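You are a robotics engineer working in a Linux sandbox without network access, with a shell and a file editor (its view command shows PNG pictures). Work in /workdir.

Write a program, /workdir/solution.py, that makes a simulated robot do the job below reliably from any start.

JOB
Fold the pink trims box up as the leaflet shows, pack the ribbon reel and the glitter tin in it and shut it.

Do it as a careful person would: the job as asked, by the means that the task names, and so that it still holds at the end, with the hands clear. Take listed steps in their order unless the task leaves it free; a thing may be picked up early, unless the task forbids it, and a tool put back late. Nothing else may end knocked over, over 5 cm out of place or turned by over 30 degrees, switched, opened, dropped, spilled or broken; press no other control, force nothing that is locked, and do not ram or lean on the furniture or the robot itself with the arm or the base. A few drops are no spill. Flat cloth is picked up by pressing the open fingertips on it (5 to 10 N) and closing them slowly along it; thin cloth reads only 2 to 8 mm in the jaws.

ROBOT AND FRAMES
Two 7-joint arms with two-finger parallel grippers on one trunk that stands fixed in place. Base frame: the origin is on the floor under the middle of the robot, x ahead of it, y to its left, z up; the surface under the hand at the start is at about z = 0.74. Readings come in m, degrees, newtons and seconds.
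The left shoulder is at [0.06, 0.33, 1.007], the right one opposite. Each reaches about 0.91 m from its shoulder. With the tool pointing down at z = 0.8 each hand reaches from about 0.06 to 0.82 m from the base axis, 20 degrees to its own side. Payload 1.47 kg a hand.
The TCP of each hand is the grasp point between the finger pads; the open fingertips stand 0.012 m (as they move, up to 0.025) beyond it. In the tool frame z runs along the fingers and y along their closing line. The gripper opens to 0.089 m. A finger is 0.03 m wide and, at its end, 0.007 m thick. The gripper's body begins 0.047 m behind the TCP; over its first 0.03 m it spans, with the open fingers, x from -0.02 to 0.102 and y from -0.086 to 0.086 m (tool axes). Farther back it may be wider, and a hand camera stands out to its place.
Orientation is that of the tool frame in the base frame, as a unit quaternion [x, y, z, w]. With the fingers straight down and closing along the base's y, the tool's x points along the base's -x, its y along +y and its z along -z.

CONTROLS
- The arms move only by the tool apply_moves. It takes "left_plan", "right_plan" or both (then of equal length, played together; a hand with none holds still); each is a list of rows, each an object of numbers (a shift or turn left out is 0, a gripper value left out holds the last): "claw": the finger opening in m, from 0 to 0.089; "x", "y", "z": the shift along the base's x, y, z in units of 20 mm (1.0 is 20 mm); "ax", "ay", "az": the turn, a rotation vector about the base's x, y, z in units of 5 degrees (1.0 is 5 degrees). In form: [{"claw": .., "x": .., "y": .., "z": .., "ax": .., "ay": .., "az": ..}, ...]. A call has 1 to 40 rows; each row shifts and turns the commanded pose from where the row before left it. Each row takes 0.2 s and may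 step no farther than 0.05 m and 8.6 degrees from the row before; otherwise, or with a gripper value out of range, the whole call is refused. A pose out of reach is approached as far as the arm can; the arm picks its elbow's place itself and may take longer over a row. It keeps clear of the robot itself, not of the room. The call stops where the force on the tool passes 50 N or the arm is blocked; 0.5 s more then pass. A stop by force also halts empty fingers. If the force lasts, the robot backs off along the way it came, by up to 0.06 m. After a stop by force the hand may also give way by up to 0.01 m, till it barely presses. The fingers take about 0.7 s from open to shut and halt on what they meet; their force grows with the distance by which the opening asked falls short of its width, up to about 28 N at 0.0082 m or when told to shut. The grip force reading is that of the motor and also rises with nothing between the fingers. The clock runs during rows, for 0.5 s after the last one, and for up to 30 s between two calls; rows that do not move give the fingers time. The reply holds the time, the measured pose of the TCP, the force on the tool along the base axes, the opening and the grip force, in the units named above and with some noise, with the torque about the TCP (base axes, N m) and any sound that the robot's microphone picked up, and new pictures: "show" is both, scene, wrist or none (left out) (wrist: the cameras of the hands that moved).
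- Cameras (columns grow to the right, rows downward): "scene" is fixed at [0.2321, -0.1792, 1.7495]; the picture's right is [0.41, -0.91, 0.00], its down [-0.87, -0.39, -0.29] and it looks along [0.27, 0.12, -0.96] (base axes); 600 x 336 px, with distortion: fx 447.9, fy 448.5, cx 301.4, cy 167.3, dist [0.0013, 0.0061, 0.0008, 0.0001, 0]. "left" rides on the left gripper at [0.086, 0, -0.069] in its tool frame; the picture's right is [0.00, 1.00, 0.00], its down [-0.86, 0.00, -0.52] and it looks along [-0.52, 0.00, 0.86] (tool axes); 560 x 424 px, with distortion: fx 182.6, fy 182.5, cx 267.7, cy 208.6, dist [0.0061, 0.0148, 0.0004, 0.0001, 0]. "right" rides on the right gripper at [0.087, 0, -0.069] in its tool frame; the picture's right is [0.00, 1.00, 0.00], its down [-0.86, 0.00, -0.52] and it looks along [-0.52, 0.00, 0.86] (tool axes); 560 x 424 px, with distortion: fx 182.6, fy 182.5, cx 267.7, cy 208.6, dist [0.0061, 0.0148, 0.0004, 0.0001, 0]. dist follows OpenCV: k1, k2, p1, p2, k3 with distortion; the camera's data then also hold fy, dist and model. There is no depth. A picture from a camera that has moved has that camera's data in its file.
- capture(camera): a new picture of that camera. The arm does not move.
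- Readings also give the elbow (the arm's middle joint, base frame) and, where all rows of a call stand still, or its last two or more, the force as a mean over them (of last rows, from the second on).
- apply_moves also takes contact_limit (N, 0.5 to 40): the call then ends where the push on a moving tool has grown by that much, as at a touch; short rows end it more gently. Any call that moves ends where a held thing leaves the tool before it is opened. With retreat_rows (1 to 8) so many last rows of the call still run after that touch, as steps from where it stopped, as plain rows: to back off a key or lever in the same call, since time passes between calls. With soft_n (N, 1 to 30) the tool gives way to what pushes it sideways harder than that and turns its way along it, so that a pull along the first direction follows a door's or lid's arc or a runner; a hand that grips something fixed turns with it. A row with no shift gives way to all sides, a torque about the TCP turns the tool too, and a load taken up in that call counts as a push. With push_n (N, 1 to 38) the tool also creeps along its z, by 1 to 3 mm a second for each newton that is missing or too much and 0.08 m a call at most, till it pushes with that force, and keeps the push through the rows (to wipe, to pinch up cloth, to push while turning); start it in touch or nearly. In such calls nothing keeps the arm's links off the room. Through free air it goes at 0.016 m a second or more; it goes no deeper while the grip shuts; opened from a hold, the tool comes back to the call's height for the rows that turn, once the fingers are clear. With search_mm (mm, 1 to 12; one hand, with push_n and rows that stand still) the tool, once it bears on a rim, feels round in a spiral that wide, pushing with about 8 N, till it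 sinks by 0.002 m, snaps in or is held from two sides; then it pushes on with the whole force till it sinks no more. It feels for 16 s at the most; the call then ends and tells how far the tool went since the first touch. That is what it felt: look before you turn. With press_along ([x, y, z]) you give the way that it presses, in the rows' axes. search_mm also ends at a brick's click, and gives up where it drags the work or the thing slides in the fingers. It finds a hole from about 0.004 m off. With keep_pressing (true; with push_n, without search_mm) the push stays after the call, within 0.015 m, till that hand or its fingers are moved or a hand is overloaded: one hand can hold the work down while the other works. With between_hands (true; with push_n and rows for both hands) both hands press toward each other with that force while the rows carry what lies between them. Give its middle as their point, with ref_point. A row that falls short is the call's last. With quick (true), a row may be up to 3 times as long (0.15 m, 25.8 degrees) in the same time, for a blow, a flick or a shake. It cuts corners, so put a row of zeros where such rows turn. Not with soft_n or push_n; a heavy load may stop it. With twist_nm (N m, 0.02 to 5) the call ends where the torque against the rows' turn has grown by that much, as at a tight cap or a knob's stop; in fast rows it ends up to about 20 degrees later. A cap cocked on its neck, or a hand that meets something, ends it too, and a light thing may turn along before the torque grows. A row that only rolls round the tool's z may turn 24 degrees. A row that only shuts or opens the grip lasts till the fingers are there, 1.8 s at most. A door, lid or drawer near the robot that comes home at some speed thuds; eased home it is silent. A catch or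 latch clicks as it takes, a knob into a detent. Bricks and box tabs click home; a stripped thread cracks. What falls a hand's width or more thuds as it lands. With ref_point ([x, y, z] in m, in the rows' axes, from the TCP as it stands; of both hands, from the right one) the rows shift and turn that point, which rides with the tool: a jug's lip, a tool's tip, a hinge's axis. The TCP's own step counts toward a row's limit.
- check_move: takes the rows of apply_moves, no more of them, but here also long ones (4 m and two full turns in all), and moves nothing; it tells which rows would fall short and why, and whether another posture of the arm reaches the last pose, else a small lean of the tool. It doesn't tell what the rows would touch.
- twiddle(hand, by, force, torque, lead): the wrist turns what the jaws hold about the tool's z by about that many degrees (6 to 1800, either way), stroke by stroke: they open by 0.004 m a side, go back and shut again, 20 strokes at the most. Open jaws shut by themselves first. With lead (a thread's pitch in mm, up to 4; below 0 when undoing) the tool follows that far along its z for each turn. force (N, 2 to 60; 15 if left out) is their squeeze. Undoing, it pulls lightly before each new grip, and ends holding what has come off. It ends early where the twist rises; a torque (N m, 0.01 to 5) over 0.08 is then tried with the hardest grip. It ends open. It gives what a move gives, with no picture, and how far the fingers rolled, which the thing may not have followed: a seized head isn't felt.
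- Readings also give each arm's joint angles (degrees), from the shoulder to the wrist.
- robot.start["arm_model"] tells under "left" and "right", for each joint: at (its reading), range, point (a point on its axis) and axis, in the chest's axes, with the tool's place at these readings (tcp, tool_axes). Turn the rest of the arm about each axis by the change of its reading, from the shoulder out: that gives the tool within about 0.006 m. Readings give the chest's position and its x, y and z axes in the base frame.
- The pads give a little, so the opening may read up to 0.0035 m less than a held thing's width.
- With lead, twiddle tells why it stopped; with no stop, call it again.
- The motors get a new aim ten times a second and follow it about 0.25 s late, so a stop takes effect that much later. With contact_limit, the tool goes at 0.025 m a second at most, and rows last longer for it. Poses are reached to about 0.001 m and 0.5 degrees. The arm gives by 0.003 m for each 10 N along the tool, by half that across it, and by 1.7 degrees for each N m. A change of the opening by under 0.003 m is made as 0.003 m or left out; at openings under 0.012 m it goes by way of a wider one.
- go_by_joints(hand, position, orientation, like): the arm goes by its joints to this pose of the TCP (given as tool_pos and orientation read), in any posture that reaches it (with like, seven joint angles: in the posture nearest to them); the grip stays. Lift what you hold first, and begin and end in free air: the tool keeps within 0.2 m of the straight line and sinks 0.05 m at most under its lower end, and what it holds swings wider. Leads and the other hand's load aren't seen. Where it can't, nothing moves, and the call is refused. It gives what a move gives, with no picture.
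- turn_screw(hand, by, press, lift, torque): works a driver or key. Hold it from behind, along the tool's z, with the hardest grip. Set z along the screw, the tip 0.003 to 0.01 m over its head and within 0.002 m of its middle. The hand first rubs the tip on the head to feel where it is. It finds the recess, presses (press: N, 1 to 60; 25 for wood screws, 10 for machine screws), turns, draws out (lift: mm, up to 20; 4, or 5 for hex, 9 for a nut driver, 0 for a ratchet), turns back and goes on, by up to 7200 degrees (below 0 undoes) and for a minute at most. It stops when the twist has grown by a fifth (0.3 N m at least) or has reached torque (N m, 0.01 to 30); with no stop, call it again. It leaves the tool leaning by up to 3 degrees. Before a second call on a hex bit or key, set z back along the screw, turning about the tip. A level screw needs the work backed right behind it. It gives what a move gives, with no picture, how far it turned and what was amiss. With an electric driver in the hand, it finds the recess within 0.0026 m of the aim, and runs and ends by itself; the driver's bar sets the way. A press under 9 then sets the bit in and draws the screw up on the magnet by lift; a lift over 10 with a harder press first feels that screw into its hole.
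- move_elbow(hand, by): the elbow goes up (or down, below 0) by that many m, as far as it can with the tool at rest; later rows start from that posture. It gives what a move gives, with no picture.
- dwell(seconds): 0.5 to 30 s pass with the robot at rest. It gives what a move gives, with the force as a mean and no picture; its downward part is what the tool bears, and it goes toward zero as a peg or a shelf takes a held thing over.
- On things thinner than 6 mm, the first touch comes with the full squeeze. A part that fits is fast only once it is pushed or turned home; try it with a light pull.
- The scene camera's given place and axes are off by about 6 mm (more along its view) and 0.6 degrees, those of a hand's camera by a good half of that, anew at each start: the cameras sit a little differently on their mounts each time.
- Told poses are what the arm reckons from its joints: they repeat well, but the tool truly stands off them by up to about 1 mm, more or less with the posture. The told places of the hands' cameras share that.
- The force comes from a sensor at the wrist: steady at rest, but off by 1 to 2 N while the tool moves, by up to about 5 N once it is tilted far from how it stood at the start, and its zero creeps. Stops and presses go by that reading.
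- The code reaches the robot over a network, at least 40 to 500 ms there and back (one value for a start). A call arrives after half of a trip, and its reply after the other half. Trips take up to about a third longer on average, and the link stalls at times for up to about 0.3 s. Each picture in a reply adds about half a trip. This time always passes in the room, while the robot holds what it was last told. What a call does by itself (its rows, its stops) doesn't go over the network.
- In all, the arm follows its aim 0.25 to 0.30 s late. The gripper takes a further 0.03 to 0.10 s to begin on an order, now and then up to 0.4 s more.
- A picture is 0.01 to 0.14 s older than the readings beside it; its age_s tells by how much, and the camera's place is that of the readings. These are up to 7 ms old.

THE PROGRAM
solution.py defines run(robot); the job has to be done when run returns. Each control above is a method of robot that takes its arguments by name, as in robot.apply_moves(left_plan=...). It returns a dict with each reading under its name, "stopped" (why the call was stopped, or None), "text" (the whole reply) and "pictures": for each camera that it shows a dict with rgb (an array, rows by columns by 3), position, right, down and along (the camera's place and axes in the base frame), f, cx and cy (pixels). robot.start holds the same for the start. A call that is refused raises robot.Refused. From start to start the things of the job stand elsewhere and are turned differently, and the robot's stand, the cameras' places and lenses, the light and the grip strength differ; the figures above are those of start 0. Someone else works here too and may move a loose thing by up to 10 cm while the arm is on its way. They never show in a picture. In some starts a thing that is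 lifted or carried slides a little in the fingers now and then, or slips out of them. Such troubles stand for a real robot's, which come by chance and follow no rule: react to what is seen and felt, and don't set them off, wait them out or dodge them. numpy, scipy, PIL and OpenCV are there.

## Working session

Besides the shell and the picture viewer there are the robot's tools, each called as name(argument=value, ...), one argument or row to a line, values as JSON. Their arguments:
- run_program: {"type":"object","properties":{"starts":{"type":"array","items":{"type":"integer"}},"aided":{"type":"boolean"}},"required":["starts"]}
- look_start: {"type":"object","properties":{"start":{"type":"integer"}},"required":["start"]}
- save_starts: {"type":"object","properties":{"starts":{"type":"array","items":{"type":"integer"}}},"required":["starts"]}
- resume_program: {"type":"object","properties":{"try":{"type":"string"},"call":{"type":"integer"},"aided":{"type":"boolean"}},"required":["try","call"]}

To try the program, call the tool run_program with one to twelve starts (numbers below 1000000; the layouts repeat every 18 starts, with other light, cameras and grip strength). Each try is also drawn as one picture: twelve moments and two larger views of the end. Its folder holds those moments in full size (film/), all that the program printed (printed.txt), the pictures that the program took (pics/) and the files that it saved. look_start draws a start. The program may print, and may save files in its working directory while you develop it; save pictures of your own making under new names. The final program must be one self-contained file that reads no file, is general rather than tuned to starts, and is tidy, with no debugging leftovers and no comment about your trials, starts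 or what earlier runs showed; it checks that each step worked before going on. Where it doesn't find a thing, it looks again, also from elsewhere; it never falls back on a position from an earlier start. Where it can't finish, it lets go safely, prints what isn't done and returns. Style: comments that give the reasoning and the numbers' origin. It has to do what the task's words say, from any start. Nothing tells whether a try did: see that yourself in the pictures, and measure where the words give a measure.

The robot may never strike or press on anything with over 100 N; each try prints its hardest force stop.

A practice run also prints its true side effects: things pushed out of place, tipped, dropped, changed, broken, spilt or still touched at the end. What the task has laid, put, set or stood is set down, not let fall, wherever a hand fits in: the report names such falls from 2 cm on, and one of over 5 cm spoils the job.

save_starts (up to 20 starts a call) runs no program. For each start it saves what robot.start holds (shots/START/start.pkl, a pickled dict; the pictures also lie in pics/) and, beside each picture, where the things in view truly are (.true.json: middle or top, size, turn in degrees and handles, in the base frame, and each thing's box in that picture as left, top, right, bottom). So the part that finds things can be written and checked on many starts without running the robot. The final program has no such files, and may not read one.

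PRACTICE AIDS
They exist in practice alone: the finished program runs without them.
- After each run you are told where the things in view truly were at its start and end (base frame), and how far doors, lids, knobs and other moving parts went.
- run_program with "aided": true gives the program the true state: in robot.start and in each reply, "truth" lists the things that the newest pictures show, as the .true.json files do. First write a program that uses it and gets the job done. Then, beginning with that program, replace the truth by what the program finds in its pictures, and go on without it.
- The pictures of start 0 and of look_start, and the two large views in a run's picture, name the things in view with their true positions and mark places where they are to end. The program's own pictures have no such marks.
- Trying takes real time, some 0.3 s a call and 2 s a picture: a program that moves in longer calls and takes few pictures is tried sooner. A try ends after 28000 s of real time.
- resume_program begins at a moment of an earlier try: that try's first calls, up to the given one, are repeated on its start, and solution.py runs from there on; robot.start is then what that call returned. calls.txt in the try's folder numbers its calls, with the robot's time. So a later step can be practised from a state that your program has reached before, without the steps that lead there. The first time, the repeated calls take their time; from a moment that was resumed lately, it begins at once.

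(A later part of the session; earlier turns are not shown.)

```bash
cd /workdir && cat src/g_job.py
```

```text
from f_bench import *

# ---------------------------------------------------------------------------------------
# The leaflet's steps. A crease springs back by about half of the most that it was bent; by
# 42% if it is kept there for 5 s, and by 40% after 20 s. So panels are bent too far and kept so.

WALL_MIDDLE = -68 * V  # of the rolled front wall
CREASED = {"front wall": 50, "wall top": 56, "inner wall": 38}
SHUT = {"back wall": 88, "lid": 90, "lid flap": 90, "left lid wing": 90, "right lid wing": 90,
        "left back ear": 90, "right back ear": 90}


def lever(edge, points):
    """A handicap for holding where the push on an edge would turn the box about the hold."""
    return 0.1 * np.abs(np.cross(points - edge.hinge, edge.out)[:, 2])


def edge_options(hinges, out, length, peak, extra=lambda edge: [], alone=0):
    """The ways of lifting an edge at one of several places."""
    along = np.cross(Z, out)
    edges = [Edge(np.array(hinge), out, length, a * along, c * along)
             for hinge, a, c in product(hinges, (1, -1), (1, -1))]
    return [Option([edge.beside(-5, 0), *edge.under(5, 0)[:2], raised(edge.carrying(45), 70),
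                    *map(edge.carrying, np.linspace(30, peak, 3)), *extra(edge)], edge, 0, alone)
            for edge in edges]


class Job(Bench):
    def expect(self, name, hoped):
        self.outcomes = [{name: angle} for angle in (hoped, *range(0, hoped - 10, 10))]

    def lift(self, hand, edge, now, peak, load, overhang=0):
        """Get a finger under an edge that stands at the angle `now`, and carry it up to `peak`.
        Raised card may lean out over the edge by `overhang`."""
        first = np.degrees(np.arcsin(15 / edge.length))
        if now > first:
            start = edge.carrying(now)
            start = start._replace(p=start.p + 20 * edge.out)
            self.go(hand, [self.hover(start), start, *edge.arc(now, peak)])
            return
        self.go(hand, [edge.beside(-8 - overhang, 55)])
        if self.go(hand, [edge.beside(-8 - overhang, 8), edge.beside(-8, 8)], contact_limit=6):
            raise Miss("the finger met something on its way down")
        # The arm's reckoning is good to 1 mm, a third of the card, so the table is felt for.
        free = self.rig.force(hand)
        for z in (0.3, -0.4, -1.1, -1.8):
            self.go(hand, [edge.beside(-6, z)])
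            touch = (self.rig.force(hand) - free)[2]
            if touch > 0.8:
                z += (touch - 0.5) / 3.3  # the arm gives 1 mm for 3.3 N along the tool
                break
        else:
            z = -0.5  # this edge lies beyond the table's
        depth = 1.5 + load / 1.6  # and 1 mm for 1.6 N across it
        for _ in range(4):
            self.go(hand, [edge.beside(depth, z)])
            push = (self.rig.force(hand) - free) @ self.box.R @ edge.out
            if push > load - 1.2:
                break
            depth += (load - push) / 1.6
        else:
            raise Miss("the finger found no edge to lift")
        self.go(hand, edge.under(depth, z) + edge.arc(first, peak))

    def ease_off(self, hand, edge, peak, last):
        """Let a panel back slowly, for a sudden release undoes some of the crease."""
        self.go(hand, [edge.carrying(angle, 2) for angle in np.arange(peak - 12, last - 12, -12)])

    def fold_side(self, side):
        name, out = named(side) + " side", side * U
        holds = self.presses([(-side * u, v, CARD) for u in (0, 30) for v in (-40, 0, 40)], [{name: 90}, {name: 130}])
        hinges = [SIDE_HINGE * out + v * V for v in (-25, 25)]
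        hand, edge = self.set_up(edge_options(hinges, out, SIDE_EDGE - SIDE_HINGE, 130), holds, lever)
        self.expect(name, 77)
        self.lift(hand, edge, self.angle(name), 130, 5.5)  # beyond 135 degrees the ears jam
        self.rig.wait(12)
        self.ease_off(hand, edge, 130, 60)

    def fold_a_side(self):
        """The first side is the one nearer to the robot, unless that keeps failing."""
        self.fold_side(np.sign(cos(self.box.yaw)) * (1 if self.attempt % 3 == 2 else -1))

    def fold_ear(self, side, end):
        """Front ears must stay short of 90 degrees, to leave room for the inner wall. Back ears
        must reach it, or they stand out over the back wall and wedge it down."""
        name = f"{named(side)} {'back' if end > 0 else 'front'} ear"
        peak = 164 if end > 0 else 142
        holds = self.pinches([side], [(-end * v, 28) for v in (15, 30)], -end * V, (20, 32, 44))
        leans = [(U, 0), *((heading(angle), 20) for angle in range(0, 360, 45))]
        works = [Option([ear_way(side, end, R, angle) for angle in (-25, 60, peak)], R, 0.4 * tilt)
                 for (toward, tilt), camera in product(leans, range(0, 360, 45))
                 for R in [lean(toward, tilt) @ upright(heading(camera))]]
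        hand, R = self.set_up(works, holds)
        self.expect(name, round(0.57 * peak))
        self.go(hand, [ear_way(side, end, R, angle) for angle in np.linspace(-25, peak, 11)])
        self.rig.wait(4)
        self.go(hand, [ear_way(side, end, R, angle) for angle in np.linspace(peak - 15, 60, 6)])

    def braces(self):
        """Holds that stand a side upright, so that the front wall stops against it."""
        return self.pinches((1, -1), [(0, 26), (18, 26)], V, (20, 32, 44), [{"front wall": 90}])

    def raise_front_wall(self):
        hinges = [u * U - WALL_HINGE * V for u in (-15, 15)]
        hand, edge = self.set_up(edge_options(hinges, -V, FRONT_EDGE - WALL_HINGE, 90), self.braces(), lever)
        self.expect("front wall", 40)
        self.lift(hand, edge, self.angle("front wall"), 90, 4)
        self.ease_off(hand, edge, 90, 30)

    def roll_inner_wall(self):
        """Over the last 20 degrees the tabs scrape along the base, which takes 20 N. That would
        push the box out of the other hand's hold, so the jaws squeeze the two walls together."""
        opening = roof_ways if self.angle("wall top") > 40 else creasing_ways
        wall = np.clip(self.angle("front wall"), 30, 85)
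        works = [Option(ways[::3], (ways, camera, slant), 0.3 * abs(slant[1]) + 0.05 * abs(slant[0]))
                 for camera, slant in product((U, -U), product((-35, 0, 35), (-12, 0, 12)))
                 for ways in [aside(opening(camera, wall) + closing_ways(camera), *slant)]]
        hand, (ways, camera, slant) = self.set_up(works, self.braces())
        self.outcomes = [ROLLED, *({"front wall": a, "wall top": b, "inner wall": c}
                                   for a, (b, c) in product((35, 50, 65), ((0, 0), (25, 8), (54, 38))))]
        if Dev.slow:  #DEV
            for way in ways:  #DEV
                self.go(hand, [way], show="wrist")  #DEV
            ways = ways[-1:]  #DEV
        self.go(hand, ways, show="wrist")
        self.squeeze_home(hand, camera, slant)

    def squeeze_home(self, hand, camera, slant=(0, 0)):
        """Squeeze the walls together, afresh if friction stalls them. Then go up and press on
        the wall's top; the tabs click home at about 8 N."""
        for _ in range(4):
            self.go(hand, aside([astride(camera, 27), astride(camera, 0, 4)], *slant))
            self.rig.shift(hand, 0, 0, rows=6, show="wrist")
            if self.rig.pose(hand).width < 3 * CARD + 4:
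                break
            self.go(hand, aside([astride(camera, 35, 4)], *slant))
        else:
            raise Miss("the inner wall did not come home")
        *over, down = aside([tips_at(WALL_MIDDLE + z * Z, upright(camera), width, 3)
                             for z, width in ((8, 30), (80, 30), (80, 0), (64, 0), (42, 0))], *slant)
        self.go(hand, over)
        self.go(hand, [down], contact_limit=14, show="wrist")

    def seat_tabs(self):
        """Only for tabs that did not click when the wall was rolled over."""
        def over(camera):
            return tips_at(WALL_MIDDLE + 10 * Z, upright(camera), 44)

        hand, camera = self.set_up([Option([over(camera)], camera) for camera in (U, -U)])
        self.outcomes = [ROLLED, CREASED]
        if self.go(hand, [over(camera)], contact_limit=5):
            raise Miss("the fingers met the wall on their way down")
        self.squeeze_home(hand, camera)

    def fold_on_lid(self, name, hinges, length, points, peak, extra=lambda edge: []):
        """Lift a panel of the lid, which is pressed down meanwhile or it would come up too."""
        holds = self.presses(points, [{name: angle} for angle in (90, 130, 170)])
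        hand, edge = self.set_up(edge_options(hinges, PANELS[name].out, length, peak, extra), holds, lever, 25)
        self.expect(name, 77)
        self.lift(hand, edge, self.angle(name), peak, 6.5)
        return hand, edge

    def fold_wing(self, side):
        """A wing that leans out at all would land on top of the side, so it is bent right over."""
        name = named(side) + " lid wing"
        hand, edge = self.fold_on_lid(
            name, [side * WING_HINGE * U + 208 * V], WING_EDGE - WING_HINGE,
            [(-side * u, v, CARD) for u in (15, 40) for v in (160, 190, 220)], 120,
            lambda edge: [edge.changing_over()[1], edge.pressing(174, 5)])
        self.expect(name, 95)
        self.ease_off(hand, edge, 120, 50)
        self.go(hand, edge.changing_over())
        self.go(hand, [*(edge.pressing(angle, 15) for angle in (60, 85, 110, 135)), edge.pressing(148),
                       edge.pressing(161, 5), edge.pressing(174, 5), raised(edge.pressing(174, 5), -3)])
        self.rig.wait(2.5)
        self.go(hand, [edge.pressing(angle) for angle in (150, 130, 110, 95, 80, 65)])

    def fold_flap(self):
        """The flap is left leaning out: only its friction on the front wall keeps the lid shut."""
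        hand, edge = self.fold_on_lid("lid flap", [FLAP_HINGE * V], FLAP_EDGE - FLAP_HINGE,
                                      [(u, v, CARD) for u in (-25, 0, 25) for v in (150, 175)], 130)
        self.rig.wait(10)
        self.ease_off(hand, edge, 130, 60)

    # -- packing

    def in_box(self, points):
        return (np.abs(self.box.from_room(points)[:, :2]) < [SIDE_HINGE - 15, WALL_HINGE - 15]).all(1)

    def packed(self):
        """Where the last survey shows things inside the box, in the box frame."""
        if not self.views:  #DEV
            self.survey()  #DEV
        spots = find_discs(self.views[-1], CARD, self.in_box)
        FOUND_DISCS('packed', spots, self.views[-1:])  #DEV
        return self.box.from_room(np.reshape(spots, (-1, 3)))

    def floor_at(self, spot):
        """The height of what a thing lies on at a spot."""
        if (np.abs(self.board.from_room(spot)[:2]) < np.add(BOARD_HALF, 20)).all():
            return BOARD_TOP
        return CARD if chart_at(self.box.from_room(spot)) else 0

    def pack(self, name):
        def unpacked(views):
            spots = find_discs(views[-1], BOARD_TOP, lambda points: ~self.in_box(points))
            FOUND_DISCS('loose', spots, views[-1:])  #DEV
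            return spots and spots[0], len(spots)

        def gripping(point, R, width):
            """The fingertips come to 3 mm above the thing's foot as they close on it."""
            return tips_at(point + 3 * Z, R, DISC_WIDTH)._replace(width=width)

        # The goal is beside the middle, or farther out if the first thing lies in the way.
        goals = np.array([(u, 2, CARD) for u in (36, -36, 56, -56)])
        goal = goals[np.minimum(gaps(goals[:, None], 0, self.packed()), DISC_WIDTH + 12).argmax()]
        spot = self.seek(name, unpacked, 1, [self.look_at(self.board, [U, -U], 260)])
        self.note_board(self.board, 0)
        floor = self.floor_at(spot)
        source = self.box.from_room(spot + floor * Z)
        wide, tight, loose = DISC_WIDTH + np.array([26, -11, 14])
        options, card = [], self.raised_card([])
        for R in map(upright, map(heading, range(0, 360, 30))):
            take, put = gripping(source, R, wide), gripping(goal, R, loose)
            gap = gaps(hand_balls(*zip(take[:3], put[:3])), HAND_RADII, card).min()
            # In the box there is most room for fingers that close from front to back.
            options.append(Option([take, self.hover(put), put], R, 8 * abs(R[1, 0]) + max(0, 10 - 3 * gap)))
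        work = self.plan(options, movable=False).work
        self.planner.withdraw(self.top())
        self.planner.enter(self.box, work)
        hand, R = work.hand, work.option.detail
        view = self.rig.view(hand)
        spots = find_discs(view, floor, lambda points: np.linalg.norm(points - spot, axis=1) < 20)
        FOUND_DISCS('close', spots, [view])  #DEV
        if not spots:
            raise Miss(f"the {name} is not where it was")
        source = self.box.from_room(spots[0] + floor * Z)
        self.go(hand, [raised(gripping(source, R, wide), 30)])
        if self.go(hand, [gripping(source, R, wide)], contact_limit=5):
            raise Miss("the fingers met something on their way down")
        self.carrying = hand
        self.rig.shift(hand, 0, tight)
        if abs(self.rig.pose(hand).width - DISC_WIDTH) > 6:
            self.rig.shift(hand, 0, wide)
            self.carrying = None
            raise Miss(f"the fingers did not close on the {name}")
        over = 16 + WALL_HEIGHT  # the walls' top is 3 mm higher, and the thing may slide in the grip
        self.go(hand, [raised(gripping(point, R, tight), over - point[2]) for point in (source, goal)], holding=True)
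        self.glance(hand)
        self.go(hand, [raised(gripping(goal, R, tight), by) for by in (over - CARD, 16)], holding=True)

    # -- shutting

    def lid_slope(self):
        return self.angle("back wall") + self.angle("lid")

    def expect_lid(self):
        self.outcomes = [SHUT, *({**SHUT, "back wall": wall, "lid": lid} for wall, lid in ((85, 84), (82, 80))),
                         *({"back wall": wall, "lid": lid, "lid flap": flap} for flap in (77, 40)
                           for wall, lid in product(range(0, 80, 12), (0, 18, 36, 54)))]

    def tuck_lid(self):
        """Swing the lid over and tuck its flap in behind the front wall."""
        wall, lid = self.angle("back wall"), self.angle("lid")
        holds = self.pinches((1, -1), [(-18, 32)], -V, (44, 49), [{"back wall": 90, "lid": a} for a in (0, 25, 40)])
        works = edge_options([WALL_HINGE * V], V, FLAP_HINGE + CARD / 2 - WALL_HINGE, 90, lambda edge: [
            swing_way(edge.camera, 90, 40), tuck_way(edge.camera, 46, 60), tuck_way(edge.camera, 46),
            tuck_way(edge.camera, 73), *(lid_way(edge.camera, angle, 112, 25) for angle in (80, 93))], alone=3)
        hand, edge = self.set_up(works, holds)
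        camera, holder = edge.camera, other(hand)
        self.expect_lid()
        if wall > 25:
            ways = [swing_way(camera, angle, lid) for angle in np.linspace(wall, 90, 5)]
            start = ways[0]._replace(p=ways[0].p + 35 * V)
            self.go(hand, [self.hover(start), start, *ways])
        else:
            self.lift(hand, edge, wall + 0.7 * lid, 90, 4, overhang=6 + 45 * cos(self.angle("lid flap")))
        self.go(hand, [swing_way(camera, 90, angle) for angle in (15, 30, 38, 46) if angle > lid - 5], show="wrist")
        views, lifted = [self.rig.view(name) for name in ("scene", hand)], {"back wall": 90, "lid": 46}
        if likeliest(views, self.box, self.angles, [lifted, {"back wall": 10, "lid": 10}]) != lifted:
            raise Miss("the lid did not come up")
        SAY('lid up', LAST['scores'] - LAST['scores'][0])  #DEV
        self.go(hand, [lid_way(camera, 46, radius, tilt) for radius, tilt in ((107, 0), (95, -14))], show="wrist")
        self.go(hand, [tuck_way(camera, 46, flap) for flap in (50, 65, 80, 95, 112, 128)], show="wrist")

        # From here on the holding hand would be in the lid's way.
        self.rig.shift(holder, 0, 24)
        self.pinching = None
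        self.rig.shift(holder, -70 * self.rig.pose(holder).R[:, 2])
        self.rig.shift(holder, self.box.R @ [0, -120, 40])
        self.planner.withdraw(100, keep=hand)

        self.go(hand, [tuck_way(camera, angle) for angle in (52, 58)], show="wrist")
        if self.go(hand, [tuck_way(camera, angle) for angle in (64, 69, 74)], contact_limit=7, show="wrist"):
            raise Miss("the flap or a wing landed on a wall")
        self.go(hand, [lid_way(camera, 76, 100, 12, width, 1) for width in (45, 55, 65, 75, OPEN)], show="wrist")
        return hand, camera

    def shut_lid(self):
        """The box has no catch. The lid stays down only if it is kept there until its two
        creases have lost most of their spring, which takes about a minute."""
        if self.attempt % 2 and self.angle("back wall") < 25:
            for side in (1, -1):
                self.fold_ear(side, 1)
                self.survey()
        if self.lid_slope() < 160:
            hand, camera = self.tuck_lid()
        else:
            hand, camera = self.set_up([Option([lid_way(camera, angle, 112, 25) for angle in (66, 92)], camera)
                                        for camera in (U, -U)], movable=False)
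            self.expect_lid()
            self.go(hand, [lid_way(camera, angle, 112, 25) for angle in (66, 73)])
        if self.go(hand, [lid_way(camera, angle, 112, 25) for angle in (80, 84, 87)], contact_limit=12, show="wrist"):
            raise Miss("the lid met something on its way down")
        self.go(hand, [lid_way(camera, angle, 112, 25) for angle in (90, 93)], show="wrist")
        self.rig.wait(75)
        self.go(hand, [lid_way(camera, angle, 112, 25, rows=6) for angle in range(90, 79, -2)], show="wrist")

    def steps(self):
        """The steps in the leaflet's order: what each is, how to see that it is done, how to do it."""
        def up(name, least):
            return lambda: self.angle(name) >= least

        sides = [(side, named(side)) for side in (1, -1)]
        steps = [("find the box", lambda: self.box, self.look_round),
                 ("fold up a side", self.raised_sides, self.fold_a_side)]
        steps += [(f"fold up the {word} side", up(f"{word} side", 60), partial(self.fold_side, side))
                  for side, word in sides]
        steps += [(f"fold in the {word} {which} ear", up(f"{word} {which} ear", 60), partial(self.fold_ear, side, end))
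                  for (side, word), (end, which) in product(sides, ((-1, "front"), (1, "back")))]
        steps += [("raise the front wall", up("front wall", 25), self.raise_front_wall),
                  ("roll the inner wall over", lambda: is_rolled(self.angles), self.roll_inner_wall),
                  ("press the tabs into their slots", lambda: self.rig.clicks >= 2, self.seat_tabs)]
        steps += [(f"fold up the {word} lid wing", up(f"{word} lid wing", 85), partial(self.fold_wing, side))
                  for side, word in sides]
        steps += [("fold up the lid flap", up("lid flap", 60), self.fold_flap)]
        steps += [("pack the ribbon reel", lambda: len(self.packed()) > 0, partial(self.pack, "ribbon reel")),
                  ("pack the glitter tin", lambda: len(self.packed()) > 1, partial(self.pack, "glitter tin"))]
        return steps + [("shut the lid", lambda: self.lid_slope() > 172.5, self.shut_lid)]


def run(robot):
    job = Job(robot)
    job = make(Job, robot)  #DEV
    steps = job.steps()
    steps = steps[Dev.first(steps):]  #DEV
    try:
        while steps:
            job.until(*steps[0])
            steps.pop(0)
        print("The box is folded, packed and shut.")
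    except (GiveUp, robot.Refused) as reason:
        print(f"Stopped: {reason}. Not done: {'; '.join(what for what, _, _ in steps)}.")
    try:
        job.let_go()
    except (Miss, robot.Refused) as reason:
        print(f"The hands could not be sent away: {reason}.")
    END(job)  #DEV
```

```bash
cd /workdir && cat src/f_bench.py src/e_moves.py
```

```text
from e_moves import *

# ---------------------------------------------------------------------------------------
# What all steps have in common: looking at the box, holding it, and moving it within reach.

ATTEMPTS = 6
DOWN = [0.0, 0.0, -1.0]
EASY = 18.0  # with less to spare than this, the box is first slid to a handier place
# Where the hands look from when a thing is not in the pictures so far.
LOOKOUTS = [((430, -180), U), ((430, 150), U), ((620, -150), -U), ((600, 150), -U), ((380, -380), U)]

# Where the box is held, and which side is pinched there (0: it is pressed down instead).
Hold = namedtuple("Hold", "point side")


class Bench:
    def __init__(self, robot):
        self.rig, self.room = Rig(robot), Room()
        self.planner = Planner(self.rig, self.room)
        self.box = self.board = None
        self.angles = {}  # of the panels that are off the table
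        self.outcomes = []  # how the last attempt may have left them, the hoped-for way first
        self.views = []  # from the last survey
        self.pinching = None  # the hand that has a side between its fingers, and that side
        self.carrying = None  # the hand that has the reel or the tin
        self.attempt = 0
        self.dice = np.random.default_rng(0)

    def angle(self, name):
        return self.angles.get(name, 0)

    def go(self, hand, ways, **options):
        return self.rig.move(hand, [self.box.carry(way) for way in ways], **options)

    def top(self):
        """A height at which a hand passes over the card."""
        return 55 + max(25, *(card_points({**self.angles, **state}, 60)[:, 2].max() for state in ({}, *self.outcomes)))

    def hover(self, way, top=None):
        return raised(way, max(0, (top or self.top()) - underside(way)))

    def let_go(self):
        """Put down what is carried, free the card and send both hands away."""
        if self.carrying:
            hand, self.carrying = self.carrying, None
            pose = self.rig.pose(hand)
            if pose.width > DISC_WIDTH - 6:
                self.rig.shift(hand, (tip_reach(pose.width) - pose.p[2]) * Z, contact_limit=3, holding=True)
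                self.rig.shift(hand, 0, pose.width + 12)
        if self.pinching:
            hand = self.pinching[0]
            self.planner.withdraw(self.top(), keep=hand)
            self.rig.shift(hand, 0, 46, rows=4)
            self.pinching = None
        self.planner.withdraw(self.top())

    # -- looking

    def look_at(self, target, sides, height=300, hands=HANDS, slant=0):
        """A picture of a spot in the room from above, if possible from one of the given sides
        and with the hand leaning by `slant`."""
        height = max(height, self.top() + 110)
        options = [Option([view_way(np.array([*target[:2], 0]), heading(angle), tilt, height)], None,
                          0.4 * abs(tilt - slant) + 15 * (1 - max(heading(angle) @ side for side in sides)))
                   for angle, tilt in product(range(0, 360, 15), (0, 15, 30))]
        choice = self.planner.choose(Place(0, 0, 0), options, hands=hands).work
        self.planner.withdraw(self.top())
        self.planner.enter(Place(0, 0, 0), choice)
        return self.rig.view(choice.hand)

    def seek(self, what, find, least, views):
        """Find a thing in the views, or else in further ones taken from elsewhere."""
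        place, score = find(views)
        for target, side in LOOKOUTS:
            if score >= least:
                break
            SAY('seek', what, np.array(place), '%.2f' % score)  #DEV
            views = [*views[-2:], self.look_at(target, [side])]
            place, score = find(views)
        FOUND(what, place, score, views)  #DEV
        if score < least:
            raise GiveUp(f"the {what} is nowhere to be seen")
        return place

    def look_round(self):
        """Find everything. The flat blank, seen from several sides, also tells how the cameras
        sit on their mounts."""
        self.let_go()
        views = [self.rig.view("scene")]
        box = self.seek("box", lambda views: find_box(views, {}), 0.85, views)
        for hand, angle in product(HANDS, (0, 120, 240)):
            views.append(self.look_at(box.to_room(60 * V), [heading(angle)], hands=[hand]))
        box = find_box(views[1:], {})[0]
        box, _, share = fit_box(views, box, {}, list(self.rig.cameras.values()), (16, 12, 9, 6, 4, 3, 3))
        SEEN(self, 'calib', box, {}, share, views)  #DEV
        if share < 0.85:
            for camera in self.rig.cameras.values():
                camera.mount = np.zeros(6)
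            raise Miss("the pictures of the blank do not agree")
        self.room.leaflet = self.seek("leaflet", find_leaflet, 0.55, views)
        self.note_board(self.seek("board", find_board, 0.8, views))
        self.room.table_front = min(self.board.to_room(rectangle(*BOARD_HALF, 90))[:, 0].min(), box.x - 110)
        self.box = box

    def note_board(self, board, load=DISC_HEIGHT):
        """Hands and box keep clear of the board, and of `load` mm over it."""
        self.board = board
        self.room.blocks["board"] = board, BOARD_HALF, BOARD_TOP + load

    def survey(self):
        """With the hands away, see where the box is and what the last attempt did to it."""
        for _ in range(ATTEMPTS):
            try:
                self.let_go()
                views = [self.rig.view("scene"), self.look_at(self.box.to_room(50 * V), [self.box.R @ U, self.box.R @ -U])]
                if self.outcomes and "lid" in self.outcomes[0]:  # from above, a raised lid is seen edge on
                    views += [self.look_at(self.box, [self.box.R @ side], 200, slant=30) for side in (U, -U)]
                state, box, fitted, share = recognise(views, self.box, self.angles, self.outcomes or [{}])
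                SEEN(self, 'survey', box, fitted, share, views)  #DEV
                if share > 0.7:
                    self.angles.update({name: fitted.get(name, 0) for name in state})
                    self.box, self.outcomes, self.views = box, [], views
                    board, score = find_board(views[:2])  # someone may have moved it
                    if score > 0.85:
                        self.note_board(board)
                    return
                self.box = self.seek("box", lambda views: find_box(views, {**self.angles, **state}), 0.7, views)
            except Miss as miss:
                print(f"While looking at the box: {miss}.")
        raise GiveUp("the box does not look as it should")

    def glance(self, hand):
        """From just above the work: is the box still there, and has the hold shifted it?"""
        angles = dict(self.angles)
        if self.pinching:
            angles[named(self.pinching[1]) + " side"] = 90
        views = [self.rig.view(hand)]
        box, fitted, share = max((fit_box(views, self.box, angles, reaches=reaches)
                                  for reaches in ((5, 3, 3), (12, 9, 6, 4, 3))), key=lambda fit: fit[2])
        SEEN(self, 'glance', box, fitted, share, views)  #DEV
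        shift = np.subtract(box, self.box)
        size = np.linalg.norm(shift * [1, 1, 2])  # a degree is 2 mm at the rim
        if share < 0.55 or size > 15:
            raise Miss("the box is not where it was")
        # One close picture is good to 2 mm and a survey to 0.7 mm, so small shifts count for little.
        self.box = Place(*(self.box + shift * size ** 2 / (size ** 2 + 2.5 ** 2)))

    # -- holding

    def raised_card(self, sweeps):
        card = np.vstack([card_points({**self.angles, **state}, 12) for state in ({}, *sweeps)])
        return card[card[:, 2] > 12]

    def presses(self, points, sweeps):
        """Ways of pressing on one of the points, clear of the card in the states `sweeps`."""
        poses, top = list(pressing_poses(np.array(points, float))), self.top()
        room = gaps(hand_balls(*zip(*(way[:3] for way, _, _ in poses))), HAND_RADII, self.raised_card(sweeps))
        return [Option([self.hover(way, top), way], Hold(point, 0), 0.12 * tilt + max(0, 20 - 2 * gap))
                for (way, point, tilt), gap in zip(poses, room) if gap > 0]

    def pinches(self, sides, spots, toward, tilts, sweeps=()):
        """Ways of pinching a side at one of the spots (v, z), the hand leaning along it."""
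        options, top = [], self.top()
        width = 36 if is_rolled(self.angles) else 56  # once locked, the sides stand upright
        for side in sides:
            card = self.raised_card([{**state, named(side) + " side": 90} for state in ({}, *sweeps)])
            # The fingers straddle their own wall, upright or still leaning outward.
            others = card[card[:, 0] * side < SIDE_HINGE - 14]
            for (v, z), tilt, camera in product(spots, tilts, (V, -V)):
                point, R = np.array([side * SIDE_HINGE, v, z]), lean(toward, tilt) @ upright(camera)
                wide, shut = tips_at(point + 3 * side * U, R, width), tips_at(point, R, 0, 3)
                balls = hand_balls(*zip(wide[:3], shut[:3]))
                gap = min(gaps(balls[:, :FINGER_BALLS], HAND_RADII[:FINGER_BALLS] - 3, others).min(),
                          gaps(balls[:, FINGER_BALLS:], HAND_RADII[FINGER_BALLS:], card).min())
                if gap > -2:
                    options.append(Option([self.hover(wide, top), wide, shut], Hold(point, side),
                                          0.12 * abs(tilt) + max(0, 10 - 2 * gap)))
        return options

    def press(self, hand, pose, force):
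        if self.go(hand, [raised(pose, 62)]) or self.go(hand, [raised(pose, 3)], contact_limit=5):
            raise Miss("the holding hand met something on its way down")
        free = self.rig.force(hand)
        press = dict(push_n=force, keep_pressing=True, press_along=DOWN)
        self.rig.shift(hand, 0, rows=4, **press)
        # A leaning hand also pushes sideways, which would use up the friction; it gives 1 mm for 2 N.
        self.rig.shift(hand, (self.rig.force(hand) - free) * [0.5, 0.5, 0], rows=3, **press)

    def pinch(self, hand, side, wide, shut):
        if self.go(hand, [raised(wide, 45)]) or self.go(hand, [wide], contact_limit=5):
            raise Miss("the holding hand met something on its way down")
        self.pinching = hand, side
        # The fingertips reach farther as they close, so the hand backs off step by step.
        closing = [Way(wide.p + (shut.p - wide.p) * np.sqrt(part), wide.R, wide.width * (1 - part))
                   for part in (0.2, 0.4, 0.6, 0.75)]
        self.go(hand, [*closing, shut])
        if not 1.5 < self.rig.pose(hand).width < 7:
            raise Miss("the fingers did not get hold of the side")

    def plan(self, works, holds=None, pairing=None, movable=True):
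        """Choose how to do a thing; if it is hard to reach, slide the box to a better place first.
        Later attempts add chance to the handicaps, so that they try other ways."""
        def shaken(options):
            return [option._replace(handicap=option.handicap + self.dice.uniform(0, 8 * self.attempt))
                    for option in options]

        top = self.top()
        works = shaken([option._replace(ways=[self.hover(option.ways[0], top), *option.ways]) for option in works])
        holds = holds and shaken(holds)
        plan = self.planner.choose(self.box, works, holds, pairing)
        if movable and plan.spare < EASY and self.raised_sides():
            best, way_there = plan.spare + 8, None
            for route in self.routes():
                spare = self.planner.choose(route[-1], works, holds, pairing).spare
                SAY('  place', np.array(route[-1]), 'spare %.0f, here %.0f' % (spare, plan.spare))  #DEV
                if spare > best:
                    best, way_there = spare, route
                if best > EASY + 8:
                    break
            if way_there:
                self.drag(way_there)
                plan = self.planner.choose(self.box, works, holds, pairing)
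        PLANNED(self, plan)  #DEV
        return plan

    def set_up(self, works, holds=None, pairing=None, press=22, movable=True):
        """Take hold of the box, and bring the working hand over the start of its path."""
        work, hold, _ = self.plan(works, holds, pairing, movable)
        self.planner.withdraw(self.top())
        if hold:
            self.planner.enter(self.box, hold)
            self.glance(hold.hand)
            if hold.option.detail.side:
                self.pinch(hold.hand, hold.option.detail.side, *hold.option.ways[1:])
            else:
                self.press(hold.hand, hold.option.ways[1], press)
        self.planner.enter(self.box, work)
        self.glance(work.hand)
        self.go(work.hand, work.option.ways[:1])
        return work.hand, work.option.detail

    # -- moving the box

    def raised_sides(self):
        return [side for side in (1, -1) if self.angle(named(side) + " side") > 55]

    def clearances(self, places):
        """For rows of x, y and yaw: the gap between the card and the other things."""
        x, y, yaw = np.transpose(places)[:, :, None]
        u, v, z = card_points(self.angles, 30).T
        spots = np.dstack([x + cos(yaw) * u - sin(yaw) * v, y + sin(yaw) * u + cos(yaw) * v, z + 0 * x])
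        return self.room.gaps(spots).min(1)

    def routes(self):
        """Clear routes to some different places for the box, the handiest first. By the arms'
        model, all steps are easy with the box square to the robot, 450 mm ahead, its lid 160 mm
        to the right or 80 mm to the left, and 225 mm or more before the leaflet."""
        square = self.box.yaw - wrap(2 * self.box.yaw) / 2
        places = np.array(list(product(np.arange(self.room.table_front + 110, 660, 15), range(-360, 120, 15),
                                       square + np.array([0, -20, 20, -40, 40]))))
        places = places[self.clearances(places) > 15]
        x, y, yaw = places.T
        cramping = np.maximum(0, 225 + self.room.leaflet.from_room(places * [1, 1, 0])[:, 0])
        costs = np.abs(x - 450) + np.abs(y + 40 + 70 * cos(square)) + 2 * np.abs(yaw - square) + 2 * cramping
        parts = np.linspace(0, 1, 7)[1:, None]
        start = np.array(self.box)
        least = min(8, self.clearances([start])[0])
        for _ in range(14):
            if not np.isfinite(costs).any():
                return
            goal = places[costs.argmin()]
            costs[np.linalg.norm((places - goal) * [1, 1, 2.4], axis=1) < 45] = np.inf
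            for bulge in product((0, -20, 20, -45), (0, -25, 25, -55)):
                route = start + (goal - start) * parts + 4 * parts * (1 - parts) * [*bulge, 0]
                if self.clearances(route).min() >= least:
                    yield [Place(*place) for place in route]
                    break

    def drag(self, route):
        """Take the box by a raised side and slide it along a route."""
        def along(way):
            return [Way(self.box.from_room(place.to_room(way.p)), self.box.R.T @ place.R @ way.R, way.width)
                    for place in route]

        pinches = self.pinches(self.raised_sides(), [(0, 28)], V, (0, -20, 20))
        hand, (side, wide, shut) = self.set_up([
            Option([wide, shut, *along(shut)[1::2], along(above)[-1]], (hold.side, wide, shut), handicap)
            for (above, wide, shut), hold, handicap, _ in pinches], movable=False)
        self.pinch(hand, side, wide, shut)
        self.go(hand, along(raised(shut, 0.5)), step=15, swing=2)
        self.box = route[-1]
        self.survey()

    def until(self, what, done, attempt):
        """Make attempts at a step until it is seen to be done."""
        self.planner.failed = []
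        for self.attempt in range(ATTEMPTS):
            if done():
                return
            STEP(self, what)  #DEV
            try:
                attempt()
            except Miss as miss:
                print(f"While trying to {what}: {miss}.")
                SAY('MISS', miss)  #DEV
                self.planner.failed.append(self.planner.latest)
            if self.box:
                self.survey()
        if not done():
            raise GiveUp(f"{ATTEMPTS} attempts to {what} failed")

#DEV
from devlog import *
from d_plan import *

# ---------------------------------------------------------------------------------------
# The hands' paths, in the box frame. An open finger folds inward under a push on its back
# or its end, so card is pushed either with a pad or with both fingers shut together.


class Edge(namedtuple("Edge", "hinge out length along camera")):
    """A free edge, `length` out from its crease, as one finger of an open hand lifts it.
    `along` is the way of that finger's rear corner, `camera` the side of the hand's camera."""

    def scooping(self, corner, depth, z, tilt, roll, yaw, rows):
        """The pad's front (-1) or rear (1) corner, `depth` in from the edge and z above the table."""
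        sense = np.cross(self.out, self.along) @ Z
        R = turn(Z, yaw * sense) @ lean(self.out, tilt) @ lean(self.along, roll) @ upright(self.camera)
        point = self.hinge + (self.length - depth) * self.out + 15 * corner * self.along + z * Z
        return pad_at(point, R, OPEN, self.out, rows, corner * self.along)

    def beside(self, depth, z):
        """The pad faces the edge, with its front corner lowest and nearest."""
        return self.scooping(-1, depth, z, 6, -3, -5, 3)

    def under(self, depth, z):
        """Card that lies flat offers no gap. But pressed against the edge, the front corner
        lifts it by friction as the finger rolls; the rear corner stays on the table, is then
        turned in under the lifted edge, and takes it on its leaning pad."""
        return [self.scooping(-1, depth, z + 30 * sin(14), 13, 14, -5, 3),
                self.scooping(1, depth + 1, z + 1.3, 22, 14, 3, 2),
                self.scooping(1, depth + 2.5, z + 4, 25, 7, 2, 2)]

    def point(self, angle, radius):
        """A point on the panel's outer face when it stands at an angle."""
        return (self.hinge + self.out * (radius * cos(angle) + CARD / 2 * sin(angle))
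                + Z * (CARD / 2 + radius * sin(angle) - CARD / 2 * cos(angle)))

    def carrying(self, angle, rows=1):
        """The pad leans 25 degrees under the edge, with its end a little below it, and keeps
        3 mm of push in hand for the give of the arm."""
        slope = max(angle, 65)
        inset = min(1, 0.3 + angle / 45) * (6 + 0.06 * self.length)
        end = self.point(angle, self.length) - inset * (cos(slope) * self.out + sin(slope) * Z) - 3 * self.out
        return pad_at(end, lean(self.out, 25) @ upright(self.camera), OPEN, self.out, rows)

    def arc(self, first, last):
        """From the first angle to the last: in steps of 8 mm while the edge is low, then longer."""
        angles = [first]
        while angles[-1] < last:
            step = np.degrees(8 / self.length) if len(angles) < 5 else min(12, np.degrees(28 / self.length))
            angles.append(min(last, angles[-1] + step))
        return [self.carrying(angle) for angle in angles]

    def pressing(self, angle, tilt=10, rows=2):
        """The shut fingers on the outer face, 9 mm from the edge."""
        return tips_at(self.point(angle, self.length - 9), lean(self.out, tilt) @ upright(self.camera), 0, rows)

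    def changing_over(self):
        """From carrying the edge, up and round to the outside of it with the fingers shut."""
        outside = self.pressing(35, 15)
        outside = outside._replace(p=outside.p + 14 * self.out)
        return [raised(self.carrying(45), 45), raised(outside, 50)._replace(rows=5), outside]


def ear_way(side, end, R, angle, rows=2):
    """Shut fingers against an ear that is folded in by an angle, 38 mm from its crease."""
    along = end * V * cos(angle) - side * U * sin(angle)
    normal = side * U * cos(angle) + end * V * sin(angle)
    # The two fingers together are 30 by 22 mm across, and their last 32 mm are beside the ear.
    clear = CARD / 2 + np.abs(normal @ R) @ [15, 11, 16]
    middle = [side * SIDE_HINGE, end * EAR_HINGE, 38] + 38 * along + clear * normal
    return tips_at(middle + 16 * R[:, 2], R, 0, rows)


def on_front_wall(angle, radius):
    return Edge(-WALL_HINGE * V, -V, 0, U, U).point(angle, radius)


def on_inner_wall(angle, radius=40):
    """A point on the inner wall, bent by an angle from the upright front wall. The 7 mm of
    the wall's top take the first 80% of the bend."""
    top = min(90, 0.8 * angle)
    return np.array([0, -WALL_HINGE + 7.2 * sin(top) + radius * sin(angle) - CARD / 2 * cos(angle),
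                     WALL_HEIGHT + 1 + 7.2 * cos(top) + radius * cos(angle) + CARD / 2 * sin(angle)])


def jaws_at(front, rear, camera, rows=2):
    """The ends of the two pads at two points, the one before the other."""
    span = rear - front
    R = lean(-V, np.degrees(np.arctan2(span[2], span[1]))) @ upright(camera)
    return tips_at((front + rear) / 2, R, np.linalg.norm(span), rows)


def creasing_ways(camera, wall):
    """Shut fingers push the straight front wall upright from the angle `wall`, and take the inner
    wall over the ears. Let go, all would spring back; so the rear finger stays on the inner wall
    while the front one opens, passes over the top and comes down before the front wall."""
    def shut(point, angle, tilt):
        # The shut fingers are 10 mm thick at their end, and 22 mm from 6 mm above it.
        facing = np.array([0, -cos(angle), sin(angle)])
        clear = max(5 * abs(cos(angle + tilt)), 11 * abs(cos(angle + tilt)) - 6 * abs(sin(angle + tilt)))
        return tips_at(point + clear * facing, lean(-V, tilt) @ upright(camera), 0, 2)

    ways = [shut(on_front_wall(wall, 111) - [0, 11, 16], -20, 20)]
    ways += [shut(on_front_wall(angle, 94), angle - 90, tilt) for angle, tilt in ((max(60, wall), 20), (75, 20), (90, 10))]
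    ways += [shut(on_inner_wall(angle, 39), angle, tilt) for angle, tilt in (
        (25, 5), (50, 5), (70, 0), (90, 0), (105, 0), (120, 0), (135, -4), (150, -8), (150, -8), (135, -12), (122, -17), (110, -22))]
    return ways + [pad_at(on_inner_wall(110, 37), lean(-V, tilt) @ upright(camera), width, V, 2) for tilt, width in (
        (-22, 14), (-22, 26), (-22, 38), (-22, 50), (-20, 60), (-5, 60), (10, 60), (25, 58))]


def roof_ways(camera, wall):
    """For a wall that was creased before and stands like a roof, leaning out at the angle `wall`:
    the open hand comes over its ridge and stands it upright with the front pad."""
    R = lean(-V, 40) @ upright(camera)
    start = pad_at(on_front_wall(wall, 36) - 12 * (cos(40) * V + sin(40) * Z), R, OPEN, -V)
    ways = [start._replace(p=start.p - 45 * R[:, 2]), start]
    ways += [pad_at(on_front_wall(angle, 38), R, OPEN, -V, 4) for angle in np.linspace(wall, 90, 4)]
    return ways + [jaws_at(on_front_wall(90, low), on_inner_wall(angle), camera, 8)
                   for angle, low in ((55, 26), (80, 20), (100, 13))]


def closing_ways(camera):
    """The jaws close the two walls like a book."""
    return [*(jaws_at(on_front_wall(90, low), on_inner_wall(angle, radius), camera, 3)
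              for angle, radius, low in ((112, 39, 12), (124, 41, 9), (136, 44, 5))), astride(camera, 35, 3)]


def astride(camera, width, rows=2):
    """The jaws round the foot of the rolled wall, 2.5 mm above the base; the front pad stays at
    the wall, whose three layers (wall, ears, inner wall) stop them."""
    front = on_front_wall(90, CARD + 1)
    return jaws_at(front, front + max(width, 3 * CARD) * V, camera, rows)._replace(width=width)


def aside(ways, u, tilt):
    """The same poses farther along the front wall, leaning along it about a corner of the tips."""
    return [tips_at(way.p + tip_reach(way.width) * way.R[:, 2] + [u, 0, 15 * abs(sin(tilt))],
                    lean(U, tilt) @ way.R, way.width, way.rows) for way in ways]


def on_lid(angle, radius, depth=-CARD / 2, wall=90):
    """A point `radius` from the lid's crease and `depth` under it, with the back wall at `wall`."""
    slope = wall + angle
    return np.array([0, WALL_HINGE + WALL_HEIGHT * cos(wall) + radius * cos(slope) - depth * sin(slope),
                     CARD / 2 + WALL_HEIGHT * sin(wall) + radius * sin(slope) + depth * cos(slope)])


def lid_way(camera, angle, radius, tilt, width=OPEN, rows=2, wall=90):
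    """The rear finger's pad on the outside of the lid, the hand leaning to the front."""
    return pad_at(on_lid(angle, radius, wall=wall), lean(-V, tilt) @ upright(camera), width, V, rows)


def swing_way(camera, wall, angle):
    """That pad near the edge of a lid that is still steep. The hand leans with the lid, so
    that the other finger stays off the flap."""
    return lid_way(camera, angle, 119, np.clip((wall + angle) / 2 - 55, -25, 10), wall=wall)


def tuck_way(camera, angle, flap=128):
    """One pad on the lid and the other on its flap. From 100 degrees on the flap passes inside
    the front wall; the rest allows for the give of the card and of the pads."""
    radius = np.interp(flap, (60, 95, 128), (36, 33, 28))
    return jaws_at(on_lid(angle, 134.5 + radius * cos(flap), radius * sin(flap)), on_lid(angle, 95), camera)


def pressing_poses(points):
    """Poses of a shut hand whose fingertips rest on the given points, leaning every way."""
    for point, tilt, toward, camera in product(points, (20, 32, 44), range(0, 360, 30), range(0, 360, 45)):
        R = lean(heading(toward), tilt) @ upright(heading(camera))
        # The two shut fingertips make a face of 30 by 10 mm, which touches with its lowest corner.
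        low = R @ [-15 * np.sign(R[2, 0].round(3)), -5 * np.sign(R[2, 1].round(3)), 0]
        yield tips_at(point - low, R, 0), point, tilt


def view_way(target, side, tilt, height):
    """A hand's camera above a target, to the given side of it. The fingers hide what lies more
    than 40 degrees ahead of straight down and the picture ends 18 degrees behind, so the target
    is put 15 degrees ahead."""
    R = lean(side, tilt) @ upright(side)
    eye = target + height * Z + side * height * np.tan(np.radians(15 + tilt))
    return Way(eye - R @ CAMERA_MOUNT, R, OPEN)
```

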